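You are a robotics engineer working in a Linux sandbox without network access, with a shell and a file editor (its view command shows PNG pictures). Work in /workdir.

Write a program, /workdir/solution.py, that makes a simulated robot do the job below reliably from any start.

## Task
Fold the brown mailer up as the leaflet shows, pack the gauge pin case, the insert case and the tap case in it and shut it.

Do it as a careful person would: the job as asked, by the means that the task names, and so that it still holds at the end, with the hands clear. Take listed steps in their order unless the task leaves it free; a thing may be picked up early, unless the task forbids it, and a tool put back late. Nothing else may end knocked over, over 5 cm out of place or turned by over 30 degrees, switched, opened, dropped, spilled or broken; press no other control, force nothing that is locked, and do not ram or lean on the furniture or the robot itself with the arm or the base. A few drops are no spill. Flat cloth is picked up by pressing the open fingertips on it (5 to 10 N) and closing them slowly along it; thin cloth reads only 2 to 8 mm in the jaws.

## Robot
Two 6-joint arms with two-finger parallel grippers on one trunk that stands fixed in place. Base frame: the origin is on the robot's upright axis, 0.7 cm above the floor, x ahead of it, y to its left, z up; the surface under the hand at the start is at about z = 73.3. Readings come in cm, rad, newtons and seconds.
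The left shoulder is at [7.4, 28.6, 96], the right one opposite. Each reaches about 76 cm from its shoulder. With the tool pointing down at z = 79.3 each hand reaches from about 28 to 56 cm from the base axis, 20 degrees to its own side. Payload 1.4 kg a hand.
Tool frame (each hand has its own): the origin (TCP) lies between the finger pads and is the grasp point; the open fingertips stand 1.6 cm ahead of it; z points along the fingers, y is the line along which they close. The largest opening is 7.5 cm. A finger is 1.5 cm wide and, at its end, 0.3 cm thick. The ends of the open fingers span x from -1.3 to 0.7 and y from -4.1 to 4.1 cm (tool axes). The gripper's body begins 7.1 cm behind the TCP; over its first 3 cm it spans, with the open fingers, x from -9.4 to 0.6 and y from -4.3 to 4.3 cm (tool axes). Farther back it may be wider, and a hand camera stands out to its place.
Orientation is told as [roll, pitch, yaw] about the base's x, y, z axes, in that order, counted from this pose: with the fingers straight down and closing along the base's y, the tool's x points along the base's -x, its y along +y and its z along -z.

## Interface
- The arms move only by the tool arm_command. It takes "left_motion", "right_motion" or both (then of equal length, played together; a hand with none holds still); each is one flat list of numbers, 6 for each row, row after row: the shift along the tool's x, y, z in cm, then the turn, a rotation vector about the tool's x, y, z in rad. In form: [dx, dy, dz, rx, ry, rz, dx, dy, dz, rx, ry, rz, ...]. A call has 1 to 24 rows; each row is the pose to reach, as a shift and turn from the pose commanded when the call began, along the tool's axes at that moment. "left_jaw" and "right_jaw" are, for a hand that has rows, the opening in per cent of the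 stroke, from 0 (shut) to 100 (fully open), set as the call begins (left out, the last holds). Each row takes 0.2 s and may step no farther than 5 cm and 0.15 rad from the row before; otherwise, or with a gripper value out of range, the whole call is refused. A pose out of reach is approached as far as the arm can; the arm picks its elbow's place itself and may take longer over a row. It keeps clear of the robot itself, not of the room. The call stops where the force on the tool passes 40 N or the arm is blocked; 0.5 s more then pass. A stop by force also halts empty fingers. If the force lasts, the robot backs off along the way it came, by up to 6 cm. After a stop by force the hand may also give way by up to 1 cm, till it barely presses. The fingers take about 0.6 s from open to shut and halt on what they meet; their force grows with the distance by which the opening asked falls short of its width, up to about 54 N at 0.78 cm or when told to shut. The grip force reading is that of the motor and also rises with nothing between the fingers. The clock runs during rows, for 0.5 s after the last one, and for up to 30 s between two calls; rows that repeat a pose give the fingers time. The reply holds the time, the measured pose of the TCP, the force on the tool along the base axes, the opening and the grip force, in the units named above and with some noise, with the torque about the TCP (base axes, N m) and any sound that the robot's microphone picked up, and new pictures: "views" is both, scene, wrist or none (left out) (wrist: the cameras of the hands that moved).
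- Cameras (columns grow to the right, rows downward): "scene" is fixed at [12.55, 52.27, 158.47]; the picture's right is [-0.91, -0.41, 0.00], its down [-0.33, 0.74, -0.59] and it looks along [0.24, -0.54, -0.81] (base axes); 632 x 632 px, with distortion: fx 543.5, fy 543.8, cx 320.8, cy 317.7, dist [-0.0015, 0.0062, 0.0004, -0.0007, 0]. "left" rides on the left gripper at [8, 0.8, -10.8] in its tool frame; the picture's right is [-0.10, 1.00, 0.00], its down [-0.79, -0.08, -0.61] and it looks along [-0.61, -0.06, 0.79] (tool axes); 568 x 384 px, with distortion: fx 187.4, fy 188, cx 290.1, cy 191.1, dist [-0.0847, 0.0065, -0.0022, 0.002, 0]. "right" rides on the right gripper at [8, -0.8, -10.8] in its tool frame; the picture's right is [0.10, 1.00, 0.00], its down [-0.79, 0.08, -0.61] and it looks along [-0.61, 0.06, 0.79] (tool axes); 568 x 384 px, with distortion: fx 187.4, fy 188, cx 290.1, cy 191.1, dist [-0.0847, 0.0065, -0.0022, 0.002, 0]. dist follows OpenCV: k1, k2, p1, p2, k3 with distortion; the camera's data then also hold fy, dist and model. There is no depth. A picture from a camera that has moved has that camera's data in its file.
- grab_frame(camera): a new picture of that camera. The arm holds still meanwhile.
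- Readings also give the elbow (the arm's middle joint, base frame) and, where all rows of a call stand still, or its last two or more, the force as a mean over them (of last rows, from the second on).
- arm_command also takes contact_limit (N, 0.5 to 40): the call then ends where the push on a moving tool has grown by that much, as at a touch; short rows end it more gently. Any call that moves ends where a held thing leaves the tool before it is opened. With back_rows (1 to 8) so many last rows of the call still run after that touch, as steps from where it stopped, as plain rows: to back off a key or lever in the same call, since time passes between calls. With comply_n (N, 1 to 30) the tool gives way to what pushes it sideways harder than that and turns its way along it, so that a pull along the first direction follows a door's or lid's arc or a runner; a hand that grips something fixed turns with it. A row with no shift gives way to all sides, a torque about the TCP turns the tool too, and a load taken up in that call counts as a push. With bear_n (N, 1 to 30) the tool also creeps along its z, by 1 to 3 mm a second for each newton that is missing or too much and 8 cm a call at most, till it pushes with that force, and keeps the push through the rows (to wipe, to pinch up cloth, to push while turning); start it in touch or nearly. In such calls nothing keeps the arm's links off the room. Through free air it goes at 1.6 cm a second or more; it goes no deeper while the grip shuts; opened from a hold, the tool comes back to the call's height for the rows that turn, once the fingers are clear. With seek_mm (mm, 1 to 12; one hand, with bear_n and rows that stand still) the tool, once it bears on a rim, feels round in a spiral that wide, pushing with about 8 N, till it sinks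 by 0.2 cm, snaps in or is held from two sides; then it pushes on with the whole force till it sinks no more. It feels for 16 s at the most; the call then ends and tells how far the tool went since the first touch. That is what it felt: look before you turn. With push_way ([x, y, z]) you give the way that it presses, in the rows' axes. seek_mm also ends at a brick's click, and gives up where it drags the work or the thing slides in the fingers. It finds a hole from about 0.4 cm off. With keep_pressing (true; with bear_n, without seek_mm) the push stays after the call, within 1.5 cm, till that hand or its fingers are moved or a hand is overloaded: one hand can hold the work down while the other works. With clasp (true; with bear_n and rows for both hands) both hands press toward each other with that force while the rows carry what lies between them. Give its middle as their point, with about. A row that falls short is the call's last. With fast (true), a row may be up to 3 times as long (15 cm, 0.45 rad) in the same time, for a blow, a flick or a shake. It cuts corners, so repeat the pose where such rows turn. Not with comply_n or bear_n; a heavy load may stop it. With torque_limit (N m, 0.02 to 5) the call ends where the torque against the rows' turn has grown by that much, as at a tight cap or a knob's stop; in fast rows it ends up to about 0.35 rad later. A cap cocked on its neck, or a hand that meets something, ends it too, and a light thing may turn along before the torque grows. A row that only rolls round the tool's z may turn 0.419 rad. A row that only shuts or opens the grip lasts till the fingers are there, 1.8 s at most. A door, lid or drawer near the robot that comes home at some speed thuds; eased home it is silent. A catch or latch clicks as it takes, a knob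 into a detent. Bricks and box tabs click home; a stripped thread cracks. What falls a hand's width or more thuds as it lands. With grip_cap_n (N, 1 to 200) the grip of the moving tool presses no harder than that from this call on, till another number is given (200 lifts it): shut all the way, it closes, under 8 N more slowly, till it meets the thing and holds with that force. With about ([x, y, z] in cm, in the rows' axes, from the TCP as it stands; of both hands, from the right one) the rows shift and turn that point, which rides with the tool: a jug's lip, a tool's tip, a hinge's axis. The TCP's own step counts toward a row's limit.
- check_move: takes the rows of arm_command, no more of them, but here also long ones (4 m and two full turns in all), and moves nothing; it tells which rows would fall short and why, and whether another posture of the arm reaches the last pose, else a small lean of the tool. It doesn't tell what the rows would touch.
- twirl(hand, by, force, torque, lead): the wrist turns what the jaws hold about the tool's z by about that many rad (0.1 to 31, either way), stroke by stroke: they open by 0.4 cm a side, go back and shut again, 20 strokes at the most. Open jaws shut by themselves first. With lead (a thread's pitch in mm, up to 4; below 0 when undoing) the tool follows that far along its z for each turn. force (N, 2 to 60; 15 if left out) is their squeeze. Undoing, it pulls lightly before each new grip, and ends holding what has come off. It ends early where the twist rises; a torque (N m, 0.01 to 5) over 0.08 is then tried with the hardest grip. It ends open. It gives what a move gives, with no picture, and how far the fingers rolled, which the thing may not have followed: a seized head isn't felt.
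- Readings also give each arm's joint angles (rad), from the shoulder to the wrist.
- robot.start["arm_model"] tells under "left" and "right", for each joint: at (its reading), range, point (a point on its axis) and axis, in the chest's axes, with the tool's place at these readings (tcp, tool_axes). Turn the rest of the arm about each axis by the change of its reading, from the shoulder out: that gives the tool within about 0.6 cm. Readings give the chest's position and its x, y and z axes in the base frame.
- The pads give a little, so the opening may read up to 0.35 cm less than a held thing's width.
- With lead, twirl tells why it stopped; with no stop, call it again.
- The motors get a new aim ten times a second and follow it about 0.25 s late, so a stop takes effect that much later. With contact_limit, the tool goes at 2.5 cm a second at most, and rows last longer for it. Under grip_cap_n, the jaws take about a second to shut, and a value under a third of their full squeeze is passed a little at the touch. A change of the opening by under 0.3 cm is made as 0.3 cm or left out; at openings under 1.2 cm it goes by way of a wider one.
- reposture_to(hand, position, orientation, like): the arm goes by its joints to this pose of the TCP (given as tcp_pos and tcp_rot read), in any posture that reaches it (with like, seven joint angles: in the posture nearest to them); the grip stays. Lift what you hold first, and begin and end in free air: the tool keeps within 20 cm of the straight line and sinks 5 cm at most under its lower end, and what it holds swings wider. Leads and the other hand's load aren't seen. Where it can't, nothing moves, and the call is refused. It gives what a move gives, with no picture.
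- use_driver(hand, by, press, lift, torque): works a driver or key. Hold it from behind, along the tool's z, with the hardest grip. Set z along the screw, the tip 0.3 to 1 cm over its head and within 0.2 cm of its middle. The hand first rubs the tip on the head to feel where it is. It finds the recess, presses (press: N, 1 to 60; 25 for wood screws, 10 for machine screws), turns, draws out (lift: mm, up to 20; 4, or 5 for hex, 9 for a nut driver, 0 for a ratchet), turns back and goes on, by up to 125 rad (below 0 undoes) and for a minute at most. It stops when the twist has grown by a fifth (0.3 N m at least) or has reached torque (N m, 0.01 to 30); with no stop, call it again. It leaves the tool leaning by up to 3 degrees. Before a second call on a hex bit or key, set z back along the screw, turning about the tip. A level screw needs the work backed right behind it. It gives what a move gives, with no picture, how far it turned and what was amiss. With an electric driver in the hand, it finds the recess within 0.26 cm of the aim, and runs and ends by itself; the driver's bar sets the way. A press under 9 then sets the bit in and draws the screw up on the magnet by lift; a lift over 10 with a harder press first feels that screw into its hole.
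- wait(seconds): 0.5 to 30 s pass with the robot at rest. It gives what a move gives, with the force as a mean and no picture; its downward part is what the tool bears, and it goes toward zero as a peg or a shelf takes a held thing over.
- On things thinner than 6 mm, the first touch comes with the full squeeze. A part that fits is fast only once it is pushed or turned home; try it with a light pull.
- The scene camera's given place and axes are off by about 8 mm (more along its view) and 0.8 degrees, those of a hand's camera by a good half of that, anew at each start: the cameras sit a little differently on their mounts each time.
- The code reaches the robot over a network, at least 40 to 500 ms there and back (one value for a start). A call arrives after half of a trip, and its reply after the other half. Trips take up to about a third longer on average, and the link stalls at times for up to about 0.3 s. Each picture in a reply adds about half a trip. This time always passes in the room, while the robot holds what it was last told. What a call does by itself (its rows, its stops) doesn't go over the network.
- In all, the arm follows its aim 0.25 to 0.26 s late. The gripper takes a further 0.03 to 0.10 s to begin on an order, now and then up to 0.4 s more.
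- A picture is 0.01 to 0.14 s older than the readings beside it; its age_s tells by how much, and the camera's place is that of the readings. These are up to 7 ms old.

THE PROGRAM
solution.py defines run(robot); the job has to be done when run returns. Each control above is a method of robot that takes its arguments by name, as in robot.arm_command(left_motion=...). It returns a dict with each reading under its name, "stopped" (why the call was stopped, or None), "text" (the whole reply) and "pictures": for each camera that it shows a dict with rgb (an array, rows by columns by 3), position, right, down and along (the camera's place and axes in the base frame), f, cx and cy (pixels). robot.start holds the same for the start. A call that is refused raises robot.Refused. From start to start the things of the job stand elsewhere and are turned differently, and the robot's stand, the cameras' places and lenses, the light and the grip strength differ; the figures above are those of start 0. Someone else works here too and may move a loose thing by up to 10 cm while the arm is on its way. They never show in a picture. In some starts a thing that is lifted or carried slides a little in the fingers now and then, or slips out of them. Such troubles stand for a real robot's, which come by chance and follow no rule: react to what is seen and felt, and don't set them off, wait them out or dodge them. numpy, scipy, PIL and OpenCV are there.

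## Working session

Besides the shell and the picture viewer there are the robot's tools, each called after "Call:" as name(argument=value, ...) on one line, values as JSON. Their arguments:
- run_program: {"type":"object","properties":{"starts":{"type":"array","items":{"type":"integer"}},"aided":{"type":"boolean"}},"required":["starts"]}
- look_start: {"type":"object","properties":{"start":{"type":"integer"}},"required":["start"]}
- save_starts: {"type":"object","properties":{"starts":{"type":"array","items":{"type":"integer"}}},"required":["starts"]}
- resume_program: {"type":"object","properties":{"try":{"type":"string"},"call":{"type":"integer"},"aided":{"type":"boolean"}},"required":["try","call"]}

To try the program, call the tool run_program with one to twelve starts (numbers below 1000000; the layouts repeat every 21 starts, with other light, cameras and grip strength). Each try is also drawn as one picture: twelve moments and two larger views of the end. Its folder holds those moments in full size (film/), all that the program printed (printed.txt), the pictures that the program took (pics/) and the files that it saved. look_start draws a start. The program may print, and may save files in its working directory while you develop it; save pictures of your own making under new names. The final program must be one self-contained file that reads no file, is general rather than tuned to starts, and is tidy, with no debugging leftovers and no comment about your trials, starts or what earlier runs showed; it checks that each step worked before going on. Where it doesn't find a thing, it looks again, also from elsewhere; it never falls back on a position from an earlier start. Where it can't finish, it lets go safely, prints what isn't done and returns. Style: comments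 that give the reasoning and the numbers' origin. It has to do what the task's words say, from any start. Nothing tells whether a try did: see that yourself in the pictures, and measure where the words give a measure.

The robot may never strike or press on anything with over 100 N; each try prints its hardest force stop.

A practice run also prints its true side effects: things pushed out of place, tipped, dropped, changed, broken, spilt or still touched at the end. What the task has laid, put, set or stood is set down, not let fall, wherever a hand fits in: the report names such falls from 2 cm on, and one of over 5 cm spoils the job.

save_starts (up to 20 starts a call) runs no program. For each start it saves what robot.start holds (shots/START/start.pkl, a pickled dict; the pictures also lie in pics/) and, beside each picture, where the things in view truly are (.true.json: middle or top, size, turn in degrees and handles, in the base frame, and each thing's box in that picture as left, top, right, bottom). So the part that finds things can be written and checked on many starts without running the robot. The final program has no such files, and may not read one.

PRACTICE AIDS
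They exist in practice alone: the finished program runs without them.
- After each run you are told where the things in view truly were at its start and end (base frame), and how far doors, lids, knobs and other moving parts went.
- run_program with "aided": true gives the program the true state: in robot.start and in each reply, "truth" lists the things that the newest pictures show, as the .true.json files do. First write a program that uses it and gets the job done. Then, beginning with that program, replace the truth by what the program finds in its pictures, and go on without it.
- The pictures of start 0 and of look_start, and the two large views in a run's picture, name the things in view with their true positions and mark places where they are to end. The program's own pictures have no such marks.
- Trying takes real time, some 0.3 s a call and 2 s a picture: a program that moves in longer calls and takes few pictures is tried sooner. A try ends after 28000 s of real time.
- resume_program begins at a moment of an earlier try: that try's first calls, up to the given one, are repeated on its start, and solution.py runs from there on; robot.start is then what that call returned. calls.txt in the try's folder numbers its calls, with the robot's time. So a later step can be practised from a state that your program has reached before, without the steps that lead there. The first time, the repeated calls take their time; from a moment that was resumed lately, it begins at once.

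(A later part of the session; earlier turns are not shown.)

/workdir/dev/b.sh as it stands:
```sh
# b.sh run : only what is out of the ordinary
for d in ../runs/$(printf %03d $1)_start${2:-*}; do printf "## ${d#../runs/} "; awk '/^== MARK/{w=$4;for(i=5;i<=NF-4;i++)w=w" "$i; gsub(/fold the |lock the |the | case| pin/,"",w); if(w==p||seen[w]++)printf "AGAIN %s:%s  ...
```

Call:
run_program(starts=[105,107,112,114,106,111,113,115], aided=true)

```text
start 105: the program ran to its end; ended at 1464 s after 812 calls; force stops 0; side effects: none; picture: runs/063_start105/film.png
truly, at the start (base frame, cm): brown mailer middle [37.2, -4.1, 74.7], turned -42.0 degrees; gauge pin case middle [28.9, -28.2, 75.4], turned 29.0 degrees; brown mailer inside top [37.4, -3.8, 74.9], turned -42.0 degrees; insert case middle [36.2, 35.1, 75.4], turned 78.0 degrees; tap case middle [51.4, -39.7, 75.4], turned 176.0 degrees; brown mailer right front ear middle [40.6, -18.1, 74.7], turned to -0.0 degrees (shut 90.0, open 0.0); brown mailer front wall middle [31.7, -10.3, 74.7], turned to 0.0 degrees (shut 90.0, open 0.0); brown mailer left wall top middle [25.2, 6.5, 74.7], turned to 0.0 degrees (shut 90.0, open 0.0); brown mailer left outer wall middle [27.6, 4.3, 74.7], turned to -0.0 degrees (shut 90.0, open 0.0); brown mailer left inner wall middle [22.8, 8.6, 74.7], turned to 0.0 degrees (shut 90.0, open 0.0); brown mailer left back ear middle [33.7, 9.9, 74.7], turned to 0.0 degrees (shut 90.0, open 0.0); brown mailer left front ear middle [22.9, -2.4, 74.7], turned to -0.0 degrees (shut 90.0, open 0.0); brown mailer right outer wall middle [46.7, -12.6, 74.7], turned to -0.0 degrees (shut 90.0, open 0.0); brown mailer right wall top middle [49.1, -14.7, 74.7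], turned to 0.0 degrees (shut 90.0, open 0.0); brown mailer right inner wall middle [51.5, -16.8, 74.7], turned to 0.0 degrees (shut 90.0, open 0.0); brown mailer left lid wing middle [40.0, 15.4, 74.7], turned to 0.0 degrees (shut 90.0, open 0.0)
truly, at the end (base frame, cm): brown mailer right wall top middle [36.8, -15.9, 80.6], turned to 87.7 degrees (shut 90.0, open 0.0); brown mailer right lid wing middle [36.7, -15.0, 78.2], turned to 91.8 degrees (shut 90.0, open 0.0); brown mailer right outer wall middle [36.8, -16.2, 77.7], turned to 89.5 degrees (shut 90.0, open 0.0); brown mailer lid middle [35.6, -6.4, 80.3], turned to 91.3 degrees (shut 90.0, open 0.0); brown mailer front wall middle [30.2, -7.1, 77.6], turned to 89.2 degrees (shut 90.0, open 0.0); brown mailer back wall middle [40.9, -5.8, 77.7], turned to 91.2 degrees (shut 90.0, open 0.0); brown mailer left wall top middle [34.4, 3.0, 80.6], turned to 85.5 degrees (shut 90.0, open 0.0); brown mailer left outer wall middle [34.4, 3.3, 77.7], turned to 89.5 degrees (shut 90.0, open 0.0); brown mailer left lid wing middle [34.6, 2.1, 78.2], turned to 91.2 degrees (shut 90.0, open 0.0); brown mailer left inner wall middle [34.4, 2.6, 77.8], turned to 93.8 degrees (shut 90.0, open 0.0)
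truly, parts that move: brown mailer right front ear turns from 90 (shut) to 0 (open) degrees: -0 at the start, -42.9 to 149.3 on the way, 89.5 at the end; brown mailer front wall turns from 90 (shut) to 0 (open) degrees: 0 at the start, 0 to 152 on the way, 89.2 at the end; brown mailer left wall top turns from 90 (shut) to 0 (open) degrees: 0 at the start, 0 to 99.1 on the way, 85.5 at the end; brown mailer left outer wall turns from 90 (shut) to 0 (open) degrees: -0 at the start, -0 to 90.5 on the way, 89.5 at the end; brown mailer left inner wall turns from 90 (shut) to 0 (open) degrees: 0 at the start, 0 to 96.4 on the way, 93.8 at the end; brown mailer left back ear turns from 90 (shut) to 0 (open) degrees: 0 at the start, -40.9 to 155.2 on the way, 89.5 at the end; brown mailer left front ear turns from 90 (shut) to 0 (open) degrees: -0 at the start, -42.9 to 153.7 on the way, 89.5 at the end; brown mailer right outer wall turns from 90 (shut) to 0 (open) degrees: -0 at the start, -0 to 90.4 on the way, 89.5 at the end

start 107: the program ran to its end; ended at 1686 s after 970 calls; force stops 1, the hardest at 40 N; side effects: none; picture: runs/063_start107/film.png
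truly, at the start (base frame, cm): brown mailer middle [34.1, 5.8, 73.4], turned 147.0 degrees; gauge pin case middle [56.6, -18.3, 74.1], turned 173.0 degrees; brown mailer inside top [33.9, 5.4, 73.6], turned 147.0 degrees; insert case middle [35.9, 30.4, 74.1], turned -21.0 degrees; tap case middle [45.4, -25.8, 74.1], turned -148.0 degrees; brown mailer right front ear middle [28.7, 19.1, 73.4], turned to -0.0 degrees (shut 90.0, open 0.0); brown mailer right outer wall middle [23.4, 12.8, 73.4], turned to -0.0 degrees (shut 90.0, open 0.0); brown mailer right wall top middle [20.7, 14.5, 73.4], turned to -0.0 degrees (shut 90.0, open 0.0); brown mailer front wall middle [38.6, 12.7, 73.4], turned to 0.0 degrees (shut 90.0, open 0.0); brown mailer left lid wing middle [34.1, -14.0, 73.4], turned to 0.0 degrees (shut 90.0, open 0.0); brown mailer right inner wall middle [18.1, 16.3, 73.4], turned to 0.0 degrees (shut 90.0, open 0.0); brown mailer lid middle [25.1, -8.0, 73.4], turned to -0.0 degrees (shut 90.0, open 0.0); brown mailer tuck flap middle [20.8, -14.5, 73.4], turned to -0.0 degrees (shut 90.0, open 0.0); brown mailer right back ear middle [19.7, 5.4, 73.4], turned to 0.0 degrees (shut 90.0, open 0.0); brown mailer left back ear middle [39.5, -7.6, 73.4], turned to 0.0 degrees (shut 90.0, open 0.0); brown mailer back wall middle [29.5, -1.2, 73.4], turned to -0.0 degrees (shut 90.0, open 0.0)
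truly, at the end (base frame, cm): brown mailer left wall top middle [33.1, 14.1, 79.3], turned to 83.4 degrees (shut 90.0, open 0.0); brown mailer left lid wing middle [33.7, 13.5, 76.9], turned to 90.9 degrees (shut 90.0, open 0.0); brown mailer left inner wall middle [33.4, 13.8, 76.4], turned to 95.8 degrees (shut 90.0, open 0.0); brown mailer left outer wall middle [32.9, 14.4, 76.3], turned to 89.6 degrees (shut 90.0, open 0.0); brown mailer lid middle [39.1, 6.7, 79.0], turned to 91.2 degrees (shut 90.0, open 0.0); brown mailer back wall middle [43.2, 10.0, 76.3], turned to 91.3 degrees (shut 90.0, open 0.0); brown mailer tuck flap middle [35.0, 3.5, 76.2], turned to 88.3 degrees (shut 90.0, open 0.0); brown mailer front wall middle [34.8, 3.3, 76.3], turned to 89.1 degrees (shut 90.0, open 0.0); brown mailer right wall top middle [45.0, -0.8, 79.3], turned to 84.1 degrees (shut 90.0, open 0.0); brown mailer right inner wall middle [44.8, -0.5, 76.4], turned to 95.2 degrees (shut 90.0, open 0.0); brown mailer right outer wall middle [45.2, -1.0, 76.3], turned to 89.5 degrees (shut 90.0, open 0.0)
truly, parts that move: brown mailer right front ear turns from 90 (shut) to 0 (open) degrees: -0 at the start, -42.2 to 155.1 on the way, 89.5 at the end; brown mailer right outer wall turns from 90 (shut) to 0 (open) degrees: -0 at the start, -0 to 90.5 on the way, 89.5 at the end; brown mailer right wall top turns from 90 (shut) to 0 (open) degrees: -0 at the start, -0 to 99.2 on the way, 84.1 at the end; brown mailer front wall turns from 90 (shut) to 0 (open) degrees: 0 at the start, 0 to 151.8 on the way, 89.1 at the end; brown mailer left lid wing turns from 90 (shut) to 0 (open) degrees: 0 at the start, 0 to 156.6 on the way, 90.9 at the end; brown mailer right inner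 wall turns from 90 (shut) to 0 (open) degrees: 0 at the start, 0 to 98.5 on the way, 95.2 at the end; brown mailer lid turns from 90 (shut) to 0 (open) degrees: -0 at the start, -34.2 to 91.2 on the way, 91.2 at the end; brown mailer tuck flap turns from 90 (shut) to 0 (open) degrees: -0 at the start, -14.3 to 128.1 on the way, 88.3 at the end

start 112: the program ran to its end; ended at 1629 s after 925 calls; force stops 0; side effects: none; picture: runs/063_start112/film.png
truly, at the start (base frame, cm): brown mailer middle [40.5, 16.7, 74.1], turned -151.0 degrees; gauge pin case middle [25.6, -16.3, 74.8], turned -16.0 degrees; brown mailer inside top [40.7, 16.3, 74.3], turned -151.0 degrees; insert case middle [31.9, 38.1, 74.8], turned 30.0 degrees; tap case middle [46.2, -20.6, 74.8], turned 15.0 degrees; brown mailer front wall middle [36.5, 23.9, 74.1], turned to 0.0 degrees (shut 90.0, open 0.0); brown mailer left front ear middle [47.0, 29.5, 74.1], turned to -0.0 degrees (shut 90.0, open 0.0); brown mailer right front ear middle [26.2, 18.2, 74.1], turned to -0.0 degrees (shut 90.0, open 0.0); brown mailer left outer wall middle [51.7, 22.8, 74.1], turned to -0.0 degrees (shut 90.0, open 0.0); brown mailer right outer wall middle [29.3, 10.6, 74.1], turned to -0.0 degrees (shut 90.0, open 0.0); brown mailer left wall top middle [54.5, 24.4, 74.1], turned to 0.0 degrees (shut 90.0, open 0.0); brown mailer right back ear middle [34.0, 3.8, 74.1], turned to 0.0 degrees (shut 90.0, open 0.0); brown mailer right lid wing middle [38.9, -3.0, 74.1], turned to 0.0 degrees (shut 90.0, open 0.0); brown mailer back wall middle [44.5, 9.4, 74.1], turned to -0.0 degrees (shut 90.0, open 0.0); brown mailer right inner wall middle [23.7, 7.5, 74.1], turned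 to 0.0 degrees (shut 90.0, open 0.0); brown mailer right wall top middle [26.5, 9.0, 74.1], turned to 0.0 degrees (shut 90.0, open 0.0)
truly, at the end (base frame, cm): brown mailer left wall top middle [33.0, 8.9, 80.0], turned to 85.9 degrees (shut 90.0, open 0.0); brown mailer right wall top middle [42.9, -7.4, 80.0], turned to 84.0 degrees (shut 90.0, open 0.0); brown mailer left outer wall middle [32.8, 9.2, 77.1], turned to 89.5 degrees (shut 90.0, open 0.0); brown mailer left inner wall middle [33.2, 8.6, 77.1], turned to 93.4 degrees (shut 90.0, open 0.0); brown mailer right lid wing middle [42.5, -6.7, 77.6], turned to 89.0 degrees (shut 90.0, open 0.0); brown mailer right outer wall middle [43.0, -7.7, 77.1], turned to 89.5 degrees (shut 90.0, open 0.0); brown mailer right inner wall middle [42.7, -7.1, 77.2], turned to 95.3 degrees (shut 90.0, open 0.0); brown mailer lid middle [38.0, 0.8, 79.7], turned to 91.5 degrees (shut 90.0, open 0.0); brown mailer front wall middle [33.3, -2.1, 77.0], turned to 89.4 degrees (shut 90.0, open 0.0); brown mailer back wall middle [42.5, 3.5, 77.0], turned to 91.1 degrees (shut 90.0, open 0.0); leaflet middle [75.3, -4.8, 87.2], turned -82.0 degrees
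truly, parts that move: brown mailer front wall turns from 90 (shut) to 0 (open) degrees: 0 at the start, 0 to 151.9 on the way, 89.4 at the end; brown mailer left front ear turns from 90 (shut) to 0 (open) degrees: -0 at the start, -42.8 to 157.4 on the way, 89.5 at the end; brown mailer right front ear turns from 90 (shut) to 0 (open) degrees: -0 at the start, -42.8 to 150.7 on the way, 89.5 at the end; brown mailer left outer wall turns from 90 (shut) to 0 (open) degrees: -0 at the start, -0 to 90.5 on the way, 89.5 at the end; brown mailer right outer wall turns from 90 (shut) to 0 (open) degrees: -0 at the start, -0 to 90.5 on the way, 89.5 at the end; brown mailer left wall top turns from 90 (shut) to 0 (open) degrees: 0 at the start, -0.1 to 99 on the way, 85.9 at the end; brown mailer right back ear turns from 90 (shut) to 0 (open) degrees: 0 at the start, -40.5 to 148.1 on the way, 89.5 at the end; brown mailer right lid wing turns from 90 (shut) to 0 (open) degrees: 0 at the start, -30.4 to 155.8 on the way, 89 at the end

start 114: the program ran to its end; ended at 998 s after 515 calls; force stops 0; side effects: none; picture: runs/063_start114/film.png
truly, at the start (base frame, cm): brown mailer middle [35.7, -3.8, 74.7], turned -139.0 degrees; gauge pin case middle [27.0, -37.4, 75.4], turned -74.0 degrees; brown mailer inside top [36.0, -4.1, 74.9], turned -139.0 degrees; insert case middle [43.9, 30.7, 75.4], turned -101.0 degrees; tap case middle [43.0, -36.8, 75.4], turned 102.0 degrees; brown mailer right back ear middle [32.1, -17.7, 74.7], turned to 0.0 degrees (shut 90.0, open 0.0); brown mailer front wall middle [30.3, 2.5, 74.7], turned to 0.0 degrees (shut 90.0, open 0.0); brown mailer right lid wing middle [38.3, -23.4, 74.7], turned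 to 0.0 degrees (shut 90.0, open 0.0); brown mailer right outer wall middle [26.0, -12.1, 74.7], turned to -0.0 degrees (shut 90.0, open 0.0); brown mailer right wall top middle [23.6, -14.2, 74.7], turned to 0.0 degrees (shut 90.0, open 0.0); brown mailer right front ear middle [21.4, -5.4, 74.7], turned to -0.0 degrees (shut 90.0, open 0.0); brown mailer right inner wall middle [21.2, -16.3, 74.7], turned to 0.0 degrees (shut 90.0, open 0.0); brown mailer left front ear middle [39.4, 10.1, 74.7], turned to -0.0 degrees (shut 90.0, open 0.0); brown mailer back wall middle [41.1, -10.1, 74.7], turned to -0.0 degrees (shut 90.0, open 0.0); brown mailer lid middle [46.4, -16.3, 74.7], turned to -0.0 degrees (shut 90.0, open 0.0); brown mailer tuck flap middle [51.5, -22.2, 74.7], turned to -0.0 degrees (shut 90.0, open 0.0)
truly, at the end (base frame, cm): brown mailer middle [39.2, -9.0, 74.7], turned -92.0 degrees; gauge pin case middle [47.5, -37.9, 75.4], turned -11.0 degrees; brown mailer inside top [39.6, -9.1, 74.9], turned -92.0 degrees; insert case middle [43.9, 30.7, 75.4], turned -101.0 degrees; tap case middle [38.8, -45.3, 75.4], turned 155.0 degrees; brown mailer right lid wing middle [46.1, -20.1, 85.7], turned to -12.1 degrees (shut 90.0, open 0.0); brown mailer tuck flap middle [47.1, -9.4, 93.4], turned to -0.0 degrees (shut 90.0, open 0.0); brown mailer lid middle [46.0, -9.3, 85.7], turned to 0.1 degrees (shut 90.0, open 0.0); brown mailer right front ear middle [35.7, -18.4, 77.5], turned to 91.3 degrees (shut 90.0, open 0.0); brown mailer right back ear middle [45.1, -21.1, 77.4], turned to -16.3 degrees (shut 90.0, open 0.0); brown mailer front wall middle [33.8, -8.8, 77.6], turned to 89.6 degrees (shut 90.0, open 0.0); brown mailer right outer wall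 middle [38.7, -21.8, 74.7], turned to 0.1 degrees (shut 90.0, open 0.0); brown mailer left lid wing middle [46.5, 1.5, 85.7], turned to -1.4 degrees (shut 90.0, open 0.0); brown mailer right wall top middle [38.5, -25.0, 74.8], turned to 0.1 degrees (shut 90.0, open 0.0); brown mailer right inner wall middle [38.4, -28.2, 74.8], turned to -0.0 degrees (shut 90.0, open 0.0); brown mailer left inner wall middle [39.9, 10.1, 74.8], turned to 0.2 degrees (shut 90.0, open 0.0)
truly, parts that move: brown mailer right back ear turns from 90 (shut) to 0 (open) degrees: 0 at the start, -40.7 to 0.5 on the way, -16.3 at the end; brown mailer front wall turns from 90 (shut) to 0 (open) degrees: 0 at the start, 0 to 153.1 on the way, 89.6 at the end; brown mailer right lid wing turns from 90 (shut) to 0 (open) degrees: 0 at the start, -31.4 to 0.5 on the way, -12.1 at the end; brown mailer right outer wall turns from 90 (shut) to 0 (open) degrees: -0 at the start, -0 to 0.8 on the way, 0.1 at the end; brown mailer right wall top turns from 90 (shut) to 0 (open) degrees: 0 at the start, 0 to 0.1 on the way, 0.1 at the end; brown mailer right front ear turns from 90 (shut) to 0 (open) degrees: -0 at the start, -47.2 to 152.5 on the way, 91.3 at the end; brown mailer right inner wall turns from 90 (shut) to 0 (open) degrees: 0 at the start, 0 to 0 on the way, -0 at the end; brown mailer left front ear turns from 90 (shut) to 0 (open) degrees: -0 at the start, -47.2 to 151.4 on the way, 90.6 at the end

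start 106: the program ran to its end; ended at 1596 s after 885 calls; force stops 0; side effects: none; picture: runs/063_start106/film.png
truly, at the start (base frame, cm): brown mailer middle [41.6, -2.5, 73.6], turned -35.0 degrees; gauge pin case middle [40.9, -23.6, 74.3], turned -95.0 degrees; brown mailer inside top [41.9, -2.2, 73.8], turned -35.0 degrees; insert case middle [30.0, 29.3, 74.3], turned -68.0 degrees; tap case middle [64.5, -28.1, 74.3], turned 48.0 degrees; brown mailer front wall middle [36.8, -9.2, 73.6], turned to 0.0 degrees (shut 90.0, open 0.0); brown mailer left front ear middle [27.2, -2.3, 73.6], turned to -0.0 degrees (shut 90.0, open 0.0); brown mailer left inner wall middle [26.0, 8.6, 73.6], turned to 0.0 degrees (shut 90.0, open 0.0); brown mailer left wall top middle [28.6, 6.8, 73.6], turned to 0.0 degrees (shut 90.0, open 0.0); brown mailer left outer wall middle [31.2, 4.9, 73.6], turned to -0.0 degrees (shut 90.0, open 0.0); brown mailer right front ear middle [46.6, -16.0, 73.6], turned to -0.0 degrees (shut 90.0, open 0.0); brown mailer left back ear middle [36.7, 11.0, 73.6], turned to 0.0 degrees (shut 90.0, open 0.0); brown mailer right outer wall middle [52.0, -9.9, 73.6], turned to -0.0 degrees (shut 90.0, open 0.0); brown mailer left lid wing middle [42.4, 17.2, 73.6], turned to 0.0 degrees (shut 90.0, open 0.0); brown mailer right wall top middle [54.7, -11.7, 73.6], turned to 0.0 degrees (shut 90.0, open 0.0); brown mailer back wall middle [46.4, 4.3, 73.6], turned to -0.0 degrees (shut 90.0, open 0.0)
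truly, at the end (base frame, cm): brown mailer right wall top middle [33.5, -12.9, 79.4], turned to 87.8 degrees (shut 90.0, open 0.0); brown mailer right lid wing middle [33.8, -12.1, 77.1], turned to 92.3 degrees (shut 90.0, open 0.0); brown mailer right outer wall middle [33.3, -13.2, 76.6], turned to 89.5 degrees (shut 90.0, open 0.0); brown mailer right inner wall middle [33.6, -12.6, 76.6], turned to 91.5 degrees (shut 90.0, open 0.0); brown mailer left wall top middle [40.0, 5.0, 79.5], turned to 85.3 degrees (shut 90.0, open 0.0); brown mailer lid middle [36.7, -4.0, 79.2], turned to 91.2 degrees (shut 90.0, open 0.0); brown mailer left outer wall middle [40.1, 5.3, 76.6], turned to 89.5 degrees (shut 90.0, open 0.0); brown mailer left lid wing middle [39.7, 4.1, 77.1], turned to 92.9 degrees (shut 90.0, open 0.0); brown mailer left inner wall middle [39.8, 4.6, 76.6], turned to 94.0 degrees (shut 90.0, open 0.0); brown mailer back wall middle [41.7, -5.8, 76.5], turned to 91.3 degrees (shut 90.0, open 0.0); brown mailer tuck flap middle [31.9, -2.2, 76.4], turned to 88.3 degrees (shut 90.0, open 0.0); brown mailer front wall middle [31.6, -2.1, 76.5], turned to 89.1 degrees (shut 90.0, open 0.0)
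truly, parts that move: brown mailer front wall turns from 90 (shut) to 0 (open) degrees: 0 at the start, 0 to 152.7 on the way, 89.1 at the end; brown mailer left front ear turns from 90 (shut) to 0 (open) degrees: -0 at the start, -45.6 to 148.8 on the way, 89.5 at the end; brown mailer left inner wall turns from 90 (shut) to 0 (open) degrees: 0 at the start, 0 to 96.3 on the way, 94 at the end; brown mailer left wall top turns from 90 (shut) to 0 (open) degrees: 0 at the start, 0 to 99.1 on the way, 85.3 at the end; brown mailer left outer wall turns from 90 (shut) to 0 (open) degrees: -0 at the start, -0 to 90.4 on the way, 89.5 at the end; brown mailer right front ear turns from 90 (shut) to 0 (open) degrees: -0 at the start, -45.6 to 150.9 on the way, 89.5 at the end; brown mailer left back ear turns from 90 (shut) to 0 (open) degrees: 0 at the start, -26.1 to 149.3 on the way, 89.5 at the end; brown mailer right outer wall turns from 90 (shut) to 0 (open) degrees: -0 at the start, -1.8 to 90.5 on the way, 89.5 at the end

start 111: the program ran to its end; ended at 1783 s after 965 calls; force stops 0; side effects: none; picture: runs/063_start111/film.png
truly, at the start (base frame, cm): brown mailer middle [28.6, 14.2, 74.5], turned -76.0 degrees; gauge pin case middle [37.1, -14.2, 75.2], turned 75.0 degrees; brown mailer inside top [28.9, 14.3, 74.6], turned -76.0 degrees; insert case middle [23.7, 50.6, 75.1], turned -129.0 degrees; tap case middle [50.4, -22.9, 75.1], turned 50.0 degrees; brown mailer right front ear middle [23.5, 0.7, 74.5], turned to -0.0 degrees (shut 90.0, open 0.0); brown mailer right wall top middle [32.5, -1.3, 74.5], turned to 0.0 degrees (shut 90.0, open 0.0); brown mailer right outer wall middle [31.7, 1.9, 74.5], turned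 to -0.0 degrees (shut 90.0, open 0.0); brown mailer right inner wall middle [33.2, -4.4, 74.5], turned to 0.0 degrees (shut 90.0, open 0.0); brown mailer left back ear middle [33.6, 27.7, 74.5], turned to 0.0 degrees (shut 90.0, open 0.0); brown mailer right back ear middle [39.4, 4.7, 74.5], turned to 0.0 degrees (shut 90.0, open 0.0); brown mailer left outer wall middle [25.4, 26.6, 74.5], turned to -0.0 degrees (shut 90.0, open 0.0); brown mailer left wall top middle [24.7, 29.7, 74.5], turned to 0.0 degrees (shut 90.0, open 0.0); brown mailer back wall middle [36.6, 16.3, 74.5], turned to -0.0 degrees (shut 90.0, open 0.0); brown mailer front wall middle [20.5, 12.2, 74.5], turned to 0.0 degrees (shut 90.0, open 0.0); brown mailer left lid wing middle [41.9, 28.7, 74.5], turned to 0.0 degrees (shut 90.0, open 0.0)
truly, at the end (base frame, cm): brown mailer right wall top middle [40.8, -8.9, 80.3], turned to 86.1 degrees (shut 90.0, open 0.0); brown mailer left wall top middle [31.3, 7.6, 80.3], turned to 88.5 degrees (shut 90.0, open 0.0); brown mailer right lid wing middle [40.4, -8.2, 78.1], turned to 90.4 degrees (shut 90.0, open 0.0); brown mailer right outer wall middle [41.0, -9.2, 77.4], turned to 89.5 degrees (shut 90.0, open 0.0); brown mailer right inner wall middle [40.6, -8.6, 77.5], turned to 93.1 degrees (shut 90.0, open 0.0); brown mailer left lid wing middle [31.8, 6.9, 78.1], turned to 91.1 degrees (shut 90.0, open 0.0); brown mailer left outer wall middle [31.2, 7.9, 77.4], turned to 89.5 degrees (shut 90.0, open 0.0); brown mailer lid middle [36.1, -0.7, 80.2], turned to 89.6 degrees (shut 90.0, open 0.0); brown mailer tuck flap middle [31.6, -3.2, 77.5], turned to 90.0 degrees (shut 90.0, open 0.0); brown mailer front wall middle [31.4, -3.4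, 77.3], turned to 89.1 degrees (shut 90.0, open 0.0); brown mailer back wall middle [40.7, 2.0, 77.4], turned to 91.3 degrees (shut 90.0, open 0.0); leaflet middle [77.4, 14.5, 87.6], turned -85.0 degrees
truly, parts that move: brown mailer right front ear turns from 90 (shut) to 0 (open) degrees: -0 at the start, -42.9 to 152.9 on the way, 89.5 at the end; brown mailer right wall top turns from 90 (shut) to 0 (open) degrees: 0 at the start, -0.2 to 98.9 on the way, 86.1 at the end; brown mailer right outer wall turns from 90 (shut) to 0 (open) degrees: -0 at the start, -1.9 to 90.5 on the way, 89.5 at the end; brown mailer right inner wall turns from 90 (shut) to 0 (open) degrees: 0 at the start, -0.1 to 95.6 on the way, 93.1 at the end; brown mailer left back ear turns from 90 (shut) to 0 (open) degrees: 0 at the start, -18.6 to 149 on the way, 89.5 at the end; brown mailer right back ear turns from 90 (shut) to 0 (open) degrees: 0 at the start, -39.9 to 160.4 on the way, 89.4 at the end; brown mailer left outer wall turns from 90 (shut) to 0 (open) degrees: -0 at the start, -0 to 90.5 on the way, 89.5 at the end; brown mailer left wall top turns from 90 (shut) to 0 (open) degrees: 0 at the start, -0.1 to 99.5 on the way, 88.5 at the end

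start 113: the program ran to its end; ended at 1272 s after 764 calls; force stops 0; side effects: none; picture: runs/063_start113/film.png
truly, at the start (base frame, cm): brown mailer middle [50.5, 20.1, 74.2], turned 149.0 degrees; gauge pin case middle [54.7, -11.8, 74.9], turned 59.0 degrees; brown mailer inside top [50.3, 19.7, 74.4], turned 149.0 degrees; insert case middle [41.1, 57.1, 74.9], turned -113.0 degrees; tap case middle [43.3, -17.5, 74.9], turned -109.0 degrees; brown mailer right inner wall middle [34.1, 30.1, 74.2], turned to 0.0 degrees (shut 90.0, open 0.0); brown mailer right wall top middle [36.8, 28.4, 74.2], turned to 0.0 degrees (shut 90.0, open 0.0); brown mailer right outer wall middle [39.6, 26.7, 74.2], turned to -0.0 degrees (shut 90.0, open 0.0); brown mailer right back ear middle [36.1, 19.3, 74.2], turned to 0.0 degrees (shut 90.0, open 0.0); brown mailer right front ear middle [44.6, 33.2, 74.2], turned to -0.0 degrees (shut 90.0, open 0.0); brown mailer tuck flap middle [37.8, -0.6, 74.2], turned to -0.0 degrees (shut 90.0, open 0.0); brown mailer right lid wing middle [32.6, 11.6, 74.2], turned to 0.0 degrees (shut 90.0, open 0.0); brown mailer lid middle [41.9, 6.0, 74.2], turned to -0.0 degrees (shut 90.0, open 0.0); brown mailer back wall middle [46.1, 13.0, 74.2], turned to -0.0 degrees (shut 90.0, open 0.0); brown mailer front wall middle [54.8, 27.1, 74.2], turned to 0.0 degrees (shut 90.0, open 0.0); brown mailer left lid wing middle [51.1, 0.4, 74.2], turned to 0.0 degrees (shut 90.0, open 0.0)
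truly, at the end (base frame, cm): brown mailer middle [45.7, 4.5, 74.2], turned -87.0 degrees; gauge pin case middle [48.1, -7.6, 74.9], turned 3.0 degrees; brown mailer inside top [46.1, 4.5, 74.4], turned -87.0 degrees; insert case middle [41.1, 57.1, 74.9], turned -113.0 degrees; tap case middle [42.4, -40.1, 74.9], turned 162.0 degrees; brown mailer left lid wing middle [50.4, 15.6, 85.3], turned to 1.3 degrees (shut 90.0, open 0.0); brown mailer left wall top middle [45.1, 14.0, 80.1], turned to 82.3 degrees (shut 90.0, open 0.0); brown mailer tuck flap middle [51.1, 4.8, 93.1], turned to -0.0 degrees (shut 90.0, open 0.0); brown mailer left inner wall middle [45.2, 13.6, 77.3], turned to 96.9 degrees (shut 90.0, open 0.0); brown mailer lid middle [51.1, 4.8, 85.3], turned to 0.3 degrees (shut 90.0, open 0.0); brown mailer front wall middle [40.3, 4.2, 77.1], turned to 90.4 degrees (shut 90.0, open 0.0); brown mailer back wall middle [51.1, 4.8, 77.2], turned to 89.7 degrees (shut 90.0, open 0.0); brown mailer right wall top middle [46.2, -5.0, 80.1], turned to 88.5 degrees (shut 90.0, open 0.0); brown mailer right lid wing middle [51.9, -6.0, 85.3], turned to -4.9 degrees (shut 90.0, open 0.0); brown mailer right front ear middle [43.2, -5.2, 77.0], turned to 89.5 degrees (shut 90.0, open 0.0); brown mailer right outer wall middle [46.3, -5.3, 77.2], turned to 89.5 degrees (shut 90.0, open 0.0)
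truly, parts that move: brown mailer right inner wall turns from 90 (shut) to 0 (open) degrees: 0 at the start, 0 to 94.8 on the way, 90.7 at the end; brown mailer right wall top turns from 90 (shut) to 0 (open) degrees: 0 at the start, 0 to 99 on the way, 88.5 at the end; brown mailer right outer wall turns from 90 (shut) to 0 (open) degrees: -0 at the start, -0 to 90.6 on the way, 89.5 at the end; brown mailer right back ear turns from 90 (shut) to 0 (open) degrees: 0 at the start, -26.7 to 156.6 on the way, 89.5 at the end; brown mailer right front ear turns from 90 (shut) to 0 (open) degrees: -0 at the start, -49.3 to 158.1 on the way, 89.5 at the end; brown mailer tuck flap turns from 90 (shut) to 0 (open) degrees: -0 at the start, -0 to -0 on the way, -0 at the end; brown mailer right lid wing turns from 90 (shut) to 0 (open) degrees: 0 at the start, -17.7 to 1 on the way, -4.9 at the end; brown mailer lid turns from 90 (shut) to 0 (open) degrees: -0 at the start, -0.8 to 1.5 on the way, 0.3 at the end

start 115: the program ran to its end; ended at 1399 s after 862 calls; force stops 0; side effects: none; picture: runs/063_start115/film.png
truly, at the start (base frame, cm): brown mailer middle [42.4, 4.8, 74.8], turned -71.0 degrees; gauge pin case middle [37.5, -19.7, 75.5], turned -54.0 degrees; brown mailer inside top [42.8, 4.9, 74.9], turned -71.0 degrees; insert case middle [49.0, 45.1, 75.4], turned 170.0 degrees; tap case middle [56.7, -22.7, 75.4], turned -79.0 degrees; brown mailer left wall top middle [37.3, 19.9, 74.8], turned to 0.0 degrees (shut 90.0, open 0.0); brown mailer left outer wall middle [38.3, 16.8, 74.8], turned to -0.0 degrees (shut 90.0, open 0.0); brown mailer left inner wall middle [36.2, 22.9, 74.8], turned to 0.0 degrees (shut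 90.0, open 0.0); brown mailer left front ear middle [30.9, 13.4, 74.8], turned to -0.0 degrees (shut 90.0, open 0.0); brown mailer right front ear middle [38.5, -9.1, 74.8], turned to -0.0 degrees (shut 90.0, open 0.0); brown mailer left back ear middle [46.3, 18.6, 74.8], turned to 0.0 degrees (shut 90.0, open 0.0); brown mailer front wall middle [34.6, 2.1, 74.8], turned to 0.0 degrees (shut 90.0, open 0.0); brown mailer right outer wall middle [46.5, -7.3, 74.8], turned to -0.0 degrees (shut 90.0, open 0.0); brown mailer right wall top middle [47.6, -10.4, 74.8], turned to 0.0 degrees (shut 90.0, open 0.0); brown mailer right inner wall middle [48.6, -13.4, 74.8], turned to 0.0 degrees (shut 90.0, open 0.0); brown mailer back wall middle [50.3, 7.5, 74.8], turned to -0.0 degrees (shut 90.0, open 0.0)
truly, at the end (base frame, cm): brown mailer right wall top middle [40.7, -9.2, 80.6], turned to 83.4 degrees (shut 90.0, open 0.0); brown mailer left wall top middle [32.2, 7.8, 80.6], turned to 83.6 degrees (shut 90.0, open 0.0); brown mailer right outer wall middle [40.9, -9.5, 77.7], turned to 89.6 degrees (shut 90.0, open 0.0); brown mailer right inner wall middle [40.6, -8.8, 77.8], turned to 95.8 degrees (shut 90.0, open 0.0); brown mailer left lid wing middle [32.6, 7.1, 78.2], turned to 91.3 degrees (shut 90.0, open 0.0); brown mailer left outer wall middle [32.0, 8.1, 77.7], turned to 89.6 degrees (shut 90.0, open 0.0); brown mailer left inner wall middle [32.3, 7.5, 77.8], turned to 95.6 degrees (shut 90.0, open 0.0); brown mailer lid middle [36.5, -0.6, 80.3], turned to 91.3 degrees (shut 90.0, open 0.0); brown mailer front wall middle [31.6, -3.1, 77.6], turned to 89.2 degrees (shut 90.0, open 0.0); brown mailer back wall middle [41.2, 1.8, 77.7], turned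 to 91.2 degrees (shut 90.0, open 0.0)
truly, parts that move: brown mailer left wall top turns from 90 (shut) to 0 (open) degrees: 0 at the start, -0.1 to 99 on the way, 83.6 at the end; brown mailer left outer wall turns from 90 (shut) to 0 (open) degrees: -0 at the start, -0 to 90.4 on the way, 89.6 at the end; brown mailer left inner wall turns from 90 (shut) to 0 (open) degrees: 0 at the start, 0 to 98.1 on the way, 95.6 at the end; brown mailer left front ear turns from 90 (shut) to 0 (open) degrees: -0 at the start, -38 to 152.4 on the way, 89.5 at the end; brown mailer right front ear turns from 90 (shut) to 0 (open) degrees: -0 at the start, -38 to 153.1 on the way, 89.5 at the end; brown mailer left back ear turns from 90 (shut) to 0 (open) degrees: 0 at the start, -25.7 to 152.1 on the way, 89.5 at the end; brown mailer front wall turns from 90 (shut) to 0 (open) degrees: 0 at the start, 0 to 150.7 on the way, 89.2 at the end; brown mailer right outer wall turns from 90 (shut) to 0 (open) degrees: -0 at the start, -0.1 to 90.5 on the way, 89.6 at the end
```

```bash
cd /workdir/dev; cp -r ../src ../bak/src063; sh b.sh 63 | cut -c1-170
```

```text
## 063_start105  DONE  carry 6 drag 2 pick 4
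## 063_start106 AGAIN 71:pry front wall up | AGAIN 741:left lid wing |  DONE  carry 6 drag 1 pick 5
## 063_start107 
  !! 37 stopped in row 1 (left hand): the force on the tool passed its limit at 40 N (the 
  (21) pry the front wall up: the left hand was stopped <pry, follow] 
  (185) fold the left front ear: the left hand has missed the insert case <fold_ear, arrange, carry, make_room, pick_up] AGAIN 647:pack gauge | 
  !! 677 stopped in row 5 (left hand): the held thing left the tool; the commanded pose is
  (647) pack the insert case: the left hand was stopped <pack, pick_up, follow]  DONE  carry 7 pick 9
## 063_start111 AGAIN 83:pry front wall up | 
  !! 716 stopped in row 24 (right hand): the arm was blocked; the commanded pose is now th
  (696) pack the tap case: the right hand was stopped on its way <pack, pick_up, travel] 
  !! 718 None right hand out of reach, approached as far as the arm can: row 3 (row 3: joi
  (696) pack the tap case: the right hand was stopped on its way <clear_hands, stand_by, travel] 
  !! 719 stopped in row 24 (right hand): the arm was blocked; the commanded pose is now th
  (696) pack the tap case: the right hand was stopped on its way <clear_hands, stand_by, travel] 
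  !! 720 None right hand out of reach, approached as far as the arm can: row 2 (row 2: joi
  (696) pack the tap case: the right hand was stopped on its way <clear_hands, stand_by, travel] 
  !! 721 None right hand out of reach, approached as far as the arm can: row 3 (row 3: joi
  (696) pack the tap case: the right hand was stopped on its way <clear_hands, stand_by, travel] 
  !! 722 None right hand out of reach, approached as far as the arm can: row 3 (row 3: joi
  (696) pack the tap case: the right hand was stopped on its way <clear_hands, stand_by, travel] 
  !! 723 None right hand out of reach, approached as far as the arm can: row 4 (row 4: joi
  (696) pack the tap case: the right hand was stopped on its way <clear_hands, stand_by, travel]  DONE  carry 9 drag 2 pick 7
## 063_start112 AGAIN 86:pry front wall up | 
  !! 514 stopped in row 4 (right hand): the held thing left the tool; the commanded pose i
  !! 582 None right hand out of reach, approached as far as the arm can: row 9 (row 9: the
  (524) pack the gauge pin case: the right hand was stopped on its way <pack, inspect, travel] 
  (760) fold the right lid wing: the right hand has missed the card <fold_wing, wring, pinch]  DONE  carry 8 drag 1 pick 5 fetch 1
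## 063_start113 
  !! 498 stopped in row 5 (left hand): the held thing left the tool; the commanded pose is
  !! 546 stopped in row 4 (right hand): the held thing left the tool; the commanded pose i
  !! 551 stopped in row 3 (right hand): the held thing left the tool; the commanded pose i
  !! 599 None right hand out of reach, approached as far as the arm can: row 7 (row 7: the
  (561) pack the gauge pin case: the right hand was stopped on its way <pack, inspect, travel] 
  (561) pack the gauge pin case: the left hand has missed the gauge pin case <pack, arrange, make_room, pick_up] 
  (561) pack the gauge pin case: the right hand has missed the gauge pin case <pack, arrange, make_room, pick_up] 
  (561) pack the gauge pin case: the left hand has missed the gauge pin case <pack, arrange, make_room, pick_up] 
  (561) pack the gauge pin case: the right hand has missed the gauge pin case <pack, arrange, make_room, pick_up] 
  (561) pack the gauge pin case: the left hand has missed the gauge pin case <pack, arrange, make_room, pick_up] 
  (561) pack the gauge pin case: the left hand has missed the gauge pin case <pack, arrange, make_room, pick_up] 
  (561) pack the gauge pin case: the left hand has missed the gauge pin case <pack, arrange, make_room, pick_up] 
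  (561) GAVE UP pack the gauge pin case carry 4 drag 1 pick 10
## 063_start114 
  (259) fold the right front ear: the right hand has missed the gauge pin case <fold_ear, arrange, make_room, pick_up] 
  (333) fold the right back ear: there is no room for the gauge pin case <fold_ear, arrange, make_room, put_aside] 
  (333) fold the right back ear: there is no room for the gauge pin case <fold_ear, arrange, make_room, put_aside] 
  (333) fold the right back ear: there is no room for the gauge pin case <fold_ear, arrange, make_room, put_aside] 
  (333) fold the right back ear: there is no room for the gauge pin case <fold_ear, arrange, make_room, put_aside] 
  (333) fold the right back ear: there is no room for the gauge pin case <fold_ear, arrange, make_room, put_aside] 
  (333) fold the right back ear: there is no room for the gauge pin case <fold_ear, arrange, make_room, put_aside] 
  (333) fold the right back ear: there is no room for the gauge pin case <fold_ear, arrange, make_room, put_aside] 
  !! 513 stopped in row 5 (right hand): the held thing left the tool; the commanded pose i
  (333) fold the right back ear: the right hand was stopped <fold_ear, arrange, make_room, pick_up, follow] 
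  (333) GAVE UP fold the right back ear carry 1 drag 1 pick 11
## 063_start115 AGAIN 108:pry front wall up |  DONE  carry 7 drag 1 pick 5
```

```bash
cd /workdir/dev; for s in 107 113 114; do echo "## $s"; grep -B3 "missed the .* case\|no room" ../runs/063_start$s/out.txt | grep -v ">>\|^--\|TROUBLE" | cut -c1-140 | head -30; done; awk '/MARK 561/{p=1} p' ../runs/063_start113/out.txt | cut -c1-150 | head -16; grep -h "^ *\(599\|582\) " ../runs/063_start11[23]/calls.txt | cut -c1-100; grep -h '!! \(599\|582\|71[6-9]\|72[0-3]\) ' ../runs/063_start11[123]/out.txt | cut -c1-330
```

```text
## 107
  pick insert case left {'slant': 20, 'flip': 3.141592653589793, 'tilt': 0, 'room': 2.6}
  cs 189 inser 0.73 [35.  30.9] 160 | [35.9, 30.4, 74.1] 159.0 0
    194 l gripped 0.1 at [  3.3 -30.9   0.3] err [-0.2 -0.3 -0. ] [-0.  0.  1.] F [ 0. -0.  1.] T [ 2. -3. -7.] w 0.0
fold the left front ear: the left hand has missed the insert case
## 113
  pick gauge pin case left {'slant': 42, 'flip': 3.141592653589793, 'tilt': 0, 'room': 2.6}
  cs 614 gauge 0.65 [46.6 -4.4] 1 | [47.6, -3.6, 74.9] 1.0 0
    621 l gripped 18.6 at [12.3  2.7  1.9] err [0.1 0.1 1.4] [ 1. -1. -0.] F [-1. -2.  3.] T [-5.  3. -0.] w 5.26
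pack the gauge pin case: the left hand has missed the gauge pin case
  pick gauge pin case right {'slant': 42, 'flip': 3.141592653589793, 'tilt': 0, 'room': 2.6}
  cs 637 gauge 0.67 [46.4 -5.2] 1 | [47.7, -4.2, 74.9] 1.0 0
    644 r gripped 19.4 at [12.   2.3  0.8] err [-0.2  0.3  0.3] [ 1.  0. -0.] F [-0.  0.  4.] T [-15.  -6.   1.] w 5.3
pack the gauge pin case: the right hand has missed the gauge pin case
  pick gauge pin case left {'slant': 42, 'flip': 3.141592653589793, 'tilt': 0, 'room': 2.6}
  cs 660 gauge 0.65 [46.6 -5.6] 1 | [47.8, -4.8, 74.9] 2.0 0
    667 l gripped 18.4 at [11.9  2.5  1.8] err [-0.   0.1  1.3] [ 1. -1. -0.] F [2. 0. 4.] T [-12.  -1.   5.] w 5.26
pack the gauge pin case: the left hand has missed the gauge pin case
  pick gauge pin case right {'slant': 42, 'flip': 3.141592653589793, 'tilt': 0, 'room': 2.6}
  cs 682 gauge 0.67 [46.6 -6.2] 1 | [47.8, -5.3, 74.9] 2.0 0
    685 r gripped 19.8 at [12.   2.5  0.7] err [-0.3  0.3  0.2] [1. 0. 0.] F [-1.  1.  4.] T [-3. -8. -6.] w 5.3
pack the gauge pin case: the right hand has missed the gauge pin case
  pick gauge pin case left {'slant': 42, 'flip': 3.141592653589793, 'tilt': 0, 'room': 2.6}
  cs 704 gauge 0.65 [46.9 -6.3] 2 | [47.8, -5.5, 74.9] 2.0 0
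    711 l gripped 19.0 at [12.2  2.5  1.8] err [ 0.2 -0.1  1.3] [ 1. -1. -0.] F [-0. -1.  3.] T [-6.  7. -4.] w 5.26
pack the gauge pin case: the left hand has missed the gauge pin case
  pick gauge pin case left {'slant': 42, 'flip': 3.141592653589793, 'tilt': 0, 'room': 2.6}
  cs 728 gauge 0.65 [46.8 -7.2] 3 | [47.9, -6.2, 74.9] 3.0 0
    735 l gripped 19.3 at [12.4  2.4  1.8] err [-0.1  0.1  1.3] [ 1. -1.  0.] F [1. 0. 3.] T [-4. 10. -4.] w 5.26
pack the gauge pin case: the left hand has missed the gauge pin case
  pick gauge pin case left {'slant': 42, 'flip': 3.141592653589793, 'tilt': 0, 'room': 2.6}
  cs 752 gauge 0.65 [47.  -7.8] 3 | [48.0, -6.9, 74.9] 3.0 0
    759 l gripped 18.8 at [12.3  2.3  1.8] err [0.  0.  1.2] [ 1. -1.  0.] F [ 0. -0.  2.] T [-7.  6. -1.] w 5.26
pack the gauge pin case: the left hand has missed the gauge pin case
## 114
  pick gauge pin case right {'slant': 20, 'flip': 3.141592653589793, 'tilt': 0, 'room': 2.6}
  cs 268 gauge 0.66 [ 28.  -36.9] 108 | [27.0, -37.4, 75.4] 106.0 0
    274 r gripped 22.8 at [ 29.1 -10.5   0.3] err [-0.1  0.3 -0. ] [ 0.  0. -0.] F [-0.  1.  1.] T [-9. -1.  2.] w 0.0
fold the right front ear: the right hand has missed the gauge pin case
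  pick gauge pin case right {'slant': 20, 'flip': 3.141592653589793, 'tilt': 0, 'room': 2.6}
  cs 339 gauge 0.69 [ 49.4 -36.8] 169 | [48.2, -37.7, 75.4] 169.0 0
    346 r gripped 20.2 at [28.5 10.1  0.4] err [0.  0.3 0. ] [ 1. -0.  0.] F [-0. -3.  3.] T [1. 3. 4.] w 4.37
fold the right back ear: there is no room for the gauge pin case
  pick gauge pin case right {'slant': 20, 'flip': 3.141592653589793, 'tilt': 0, 'room': 2.6}
  cs 365 gauge 0.69 [ 48.6 -37.1] 171 | [47.8, -37.9, 75.4] 170.0 0
    368 r gripped 21.4 at [29.1  9.5  0.7] err [0.2 0.4 0.3] [ 1. -0.  0.] F [-1.  1.  2.] T [-3. 10.  1.] w 4.37
fold the right back ear: there is no room for the gauge pin case
  pick gauge pin case right {'slant': 20, 'flip': 3.141592653589793, 'tilt': 0, 'room': 2.6}
  cs 385 gauge 0.69 [ 49.5 -37.3] 170 | [48.4, -38.2, 75.4] 169.0 0
    392 r gripped 20.6 at [29.1 10.1  0.4] err [-0.   0.1  0.1] [ 0. -0.  0.] F [ 0. -2.  4.] T [-7.  8.  5.] w 4.37
fold the right back ear: there is no room for the gauge pin case
  pick gauge pin case right {'slant': 20, 'flip': 3.141592653589793, 'tilt': 0, 'room': 2.6}
  cs 407 gauge 0.68 [ 48.7 -37.3] 171 | [47.8, -38.1, 75.4] 170.0 0
    414 r gripped 20.5 at [29.2  9.5  0.6] err [0.1 0.2 0.2] [ 0. -0. -0.] F [-0. -0.  3.] T [-5.  5.  3.] w 4.37
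fold the right back ear: there is no room for the gauge pin case
  pick gauge pin case right {'slant': 20, 'flip': 3.141592653589793, 'tilt': 0, 'room': 2.6}
  cs 432 gauge 0.68 [ 49.3 -37. ] 171 | [48.3, -37.9, 75.4] 169.0 0
    439 r gripped 20.8 at [28.9  9.9  0.4] err [0.1 0.  0. ] [-0.  0.  0.] F [-1. -0.  3.] T [-8. -1. -3.] w 4.37
fold the right back ear: there is no room for the gauge pin case
  pick gauge pin case right {'slant': 20, 'flip': 3.141592653589793, 'tilt': 0, 'room': 2.6}
  cs 458 gauge 0.69 [ 48.9 -37.1] 168 | [48.1, -38.0, 75.4] 167.0 0
    463 r gripped 20.0 at [29.   9.4  0.2] err [ 0.1  0.  -0.2] [ 0.  0. -0.] F [-1. -2.  3.] T [2. 7. 3.] w 4.37
fold the right back ear: there is no room for the gauge pin case
  pick gauge pin case right {'slant': 20, 'flip': 3.141592653589793, 'tilt': 0, 'room': 2.6}
  cs 482 gauge 0.68 [ 49.4 -37.1] 171 | [48.4, -38.0, 75.4] 170.0 0
== MARK 561 lock the right side wall t 917.9 cpu 54
  pack {'name': 'gauge pin case', 'slant': 33, 'side': 'right', 'yaw': -90}
  pick gauge pin case right {'slant': 33, 'flip': 3.141592653589793, 'tilt': 0, 'room': 2.6}
  cs 568 gauge 0.76 [ 51.6 -36.9] 170 | [54.4, -35.9, 74.9] 171.0 0
    572 r gripped 19.6 at [36.7 10.   0.7] err [-0.1  0.3  0.2] [ 1. -0.  0.] F [-0. -1.  3.] T [-5. -1. -4.] w 4.36
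    588 r low at [3.  2.6 7. ] err [-2.3  2.3  4.8] [6. 4. 0.] F [-4. -3. 11.] T [-16.   8.  -5.] w 4.36
    593 r down at [2.5 3.6 6.6] err [-2.8  3.2  5.4] [ 8.  5. -0.] F [ 4. -6. 18.] T [-27.  14.  16.] w 4.38
  inspect right {'height': 25, 'roll': 30}
  !! 599 None right hand out of reach, approached as far as the arm can: row 7 (row 7: the arm would meet the other arm; short by 1.4 cm and 0.035 rad
pack the gauge pin case: the right hand was stopped on its way
TROUBLE 13 ['carry_out', 'pack', 'inspect', 'travel']
  >> 605 recovered 0.73 [44.1  7.7 74.4] -91 | 45.4 8.6 74.2 -89.0 0 FW=90/90 BW=89/90 RFE=81/90 RBE=91/90? ROW=88/90 RWT=86/93 RIW=93/86 RLW=-5/-5 LF
  pick gauge pin case left {'slant': 42, 'flip': 3.141592653589793, 'tilt': 0, 'room': 2.6}
  cs 614 gauge 0.65 [46.6 -4.4] 1 | [47.6, -3.6, 74.9] 1.0 0
    621 l gripped 18.6 at [12.3  2.7  1.9] err [0.1 0.1 1.4] [ 1. -1. -0.] F [-1. -2.  3.] T [-5.  3. -0.] w 5.26
pack the gauge pin case: the left hand has missed the gauge pin case
582 996.8 s arm_command
599 1024.8 s arm_command
582 950.9 s arm_command
599 982.0 s arm_command
  !! 716 stopped in row 24 (right hand): the arm was blocked; the commanded pose is now the measured one
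  !! 718 None right hand out of reach, approached as far as the arm can: row 3 (row 3: joint 3 at its end (1 is at the shoulder); short by 1.0 cm and 0.017 rad)
  !! 719 stopped in row 24 (right hand): the arm was blocked; the commanded pose is now the measured one
  !! 720 None right hand out of reach, approached as far as the arm can: row 2 (row 2: joint 3, 4 at its end (1 is at the shoulder); short by 0.6 cm and 0.017 rad)
  !! 721 None right hand out of reach, approached as far as the arm can: row 3 (row 3: joint 3, 4 at its end (1 is at the shoulder); short by 0.6 cm and 0.017 rad)
  !! 722 None right hand out of reach, approached as far as the arm can: row 3 (row 3: joint 3, 4 at its end (1 is at the shoulder); short by 0.5 cm and 0.0 rad)
  !! 723 None right hand out of reach, approached as far as the arm can: row 4 (row 4: joint 4 at its end (1 is at the shoulder); short by 0.6 cm and 0.0 rad)
  !! 582 None right hand out of reach, approached as far as the arm can: row 9 (row 9: the arm would meet the other arm; short by 2.4 cm and 0.07 rad)
  !! 599 None right hand out of reach, approached as far as the arm can: row 7 (row 7: the arm would meet the other arm; short by 1.4 cm and 0.035 rad)
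```

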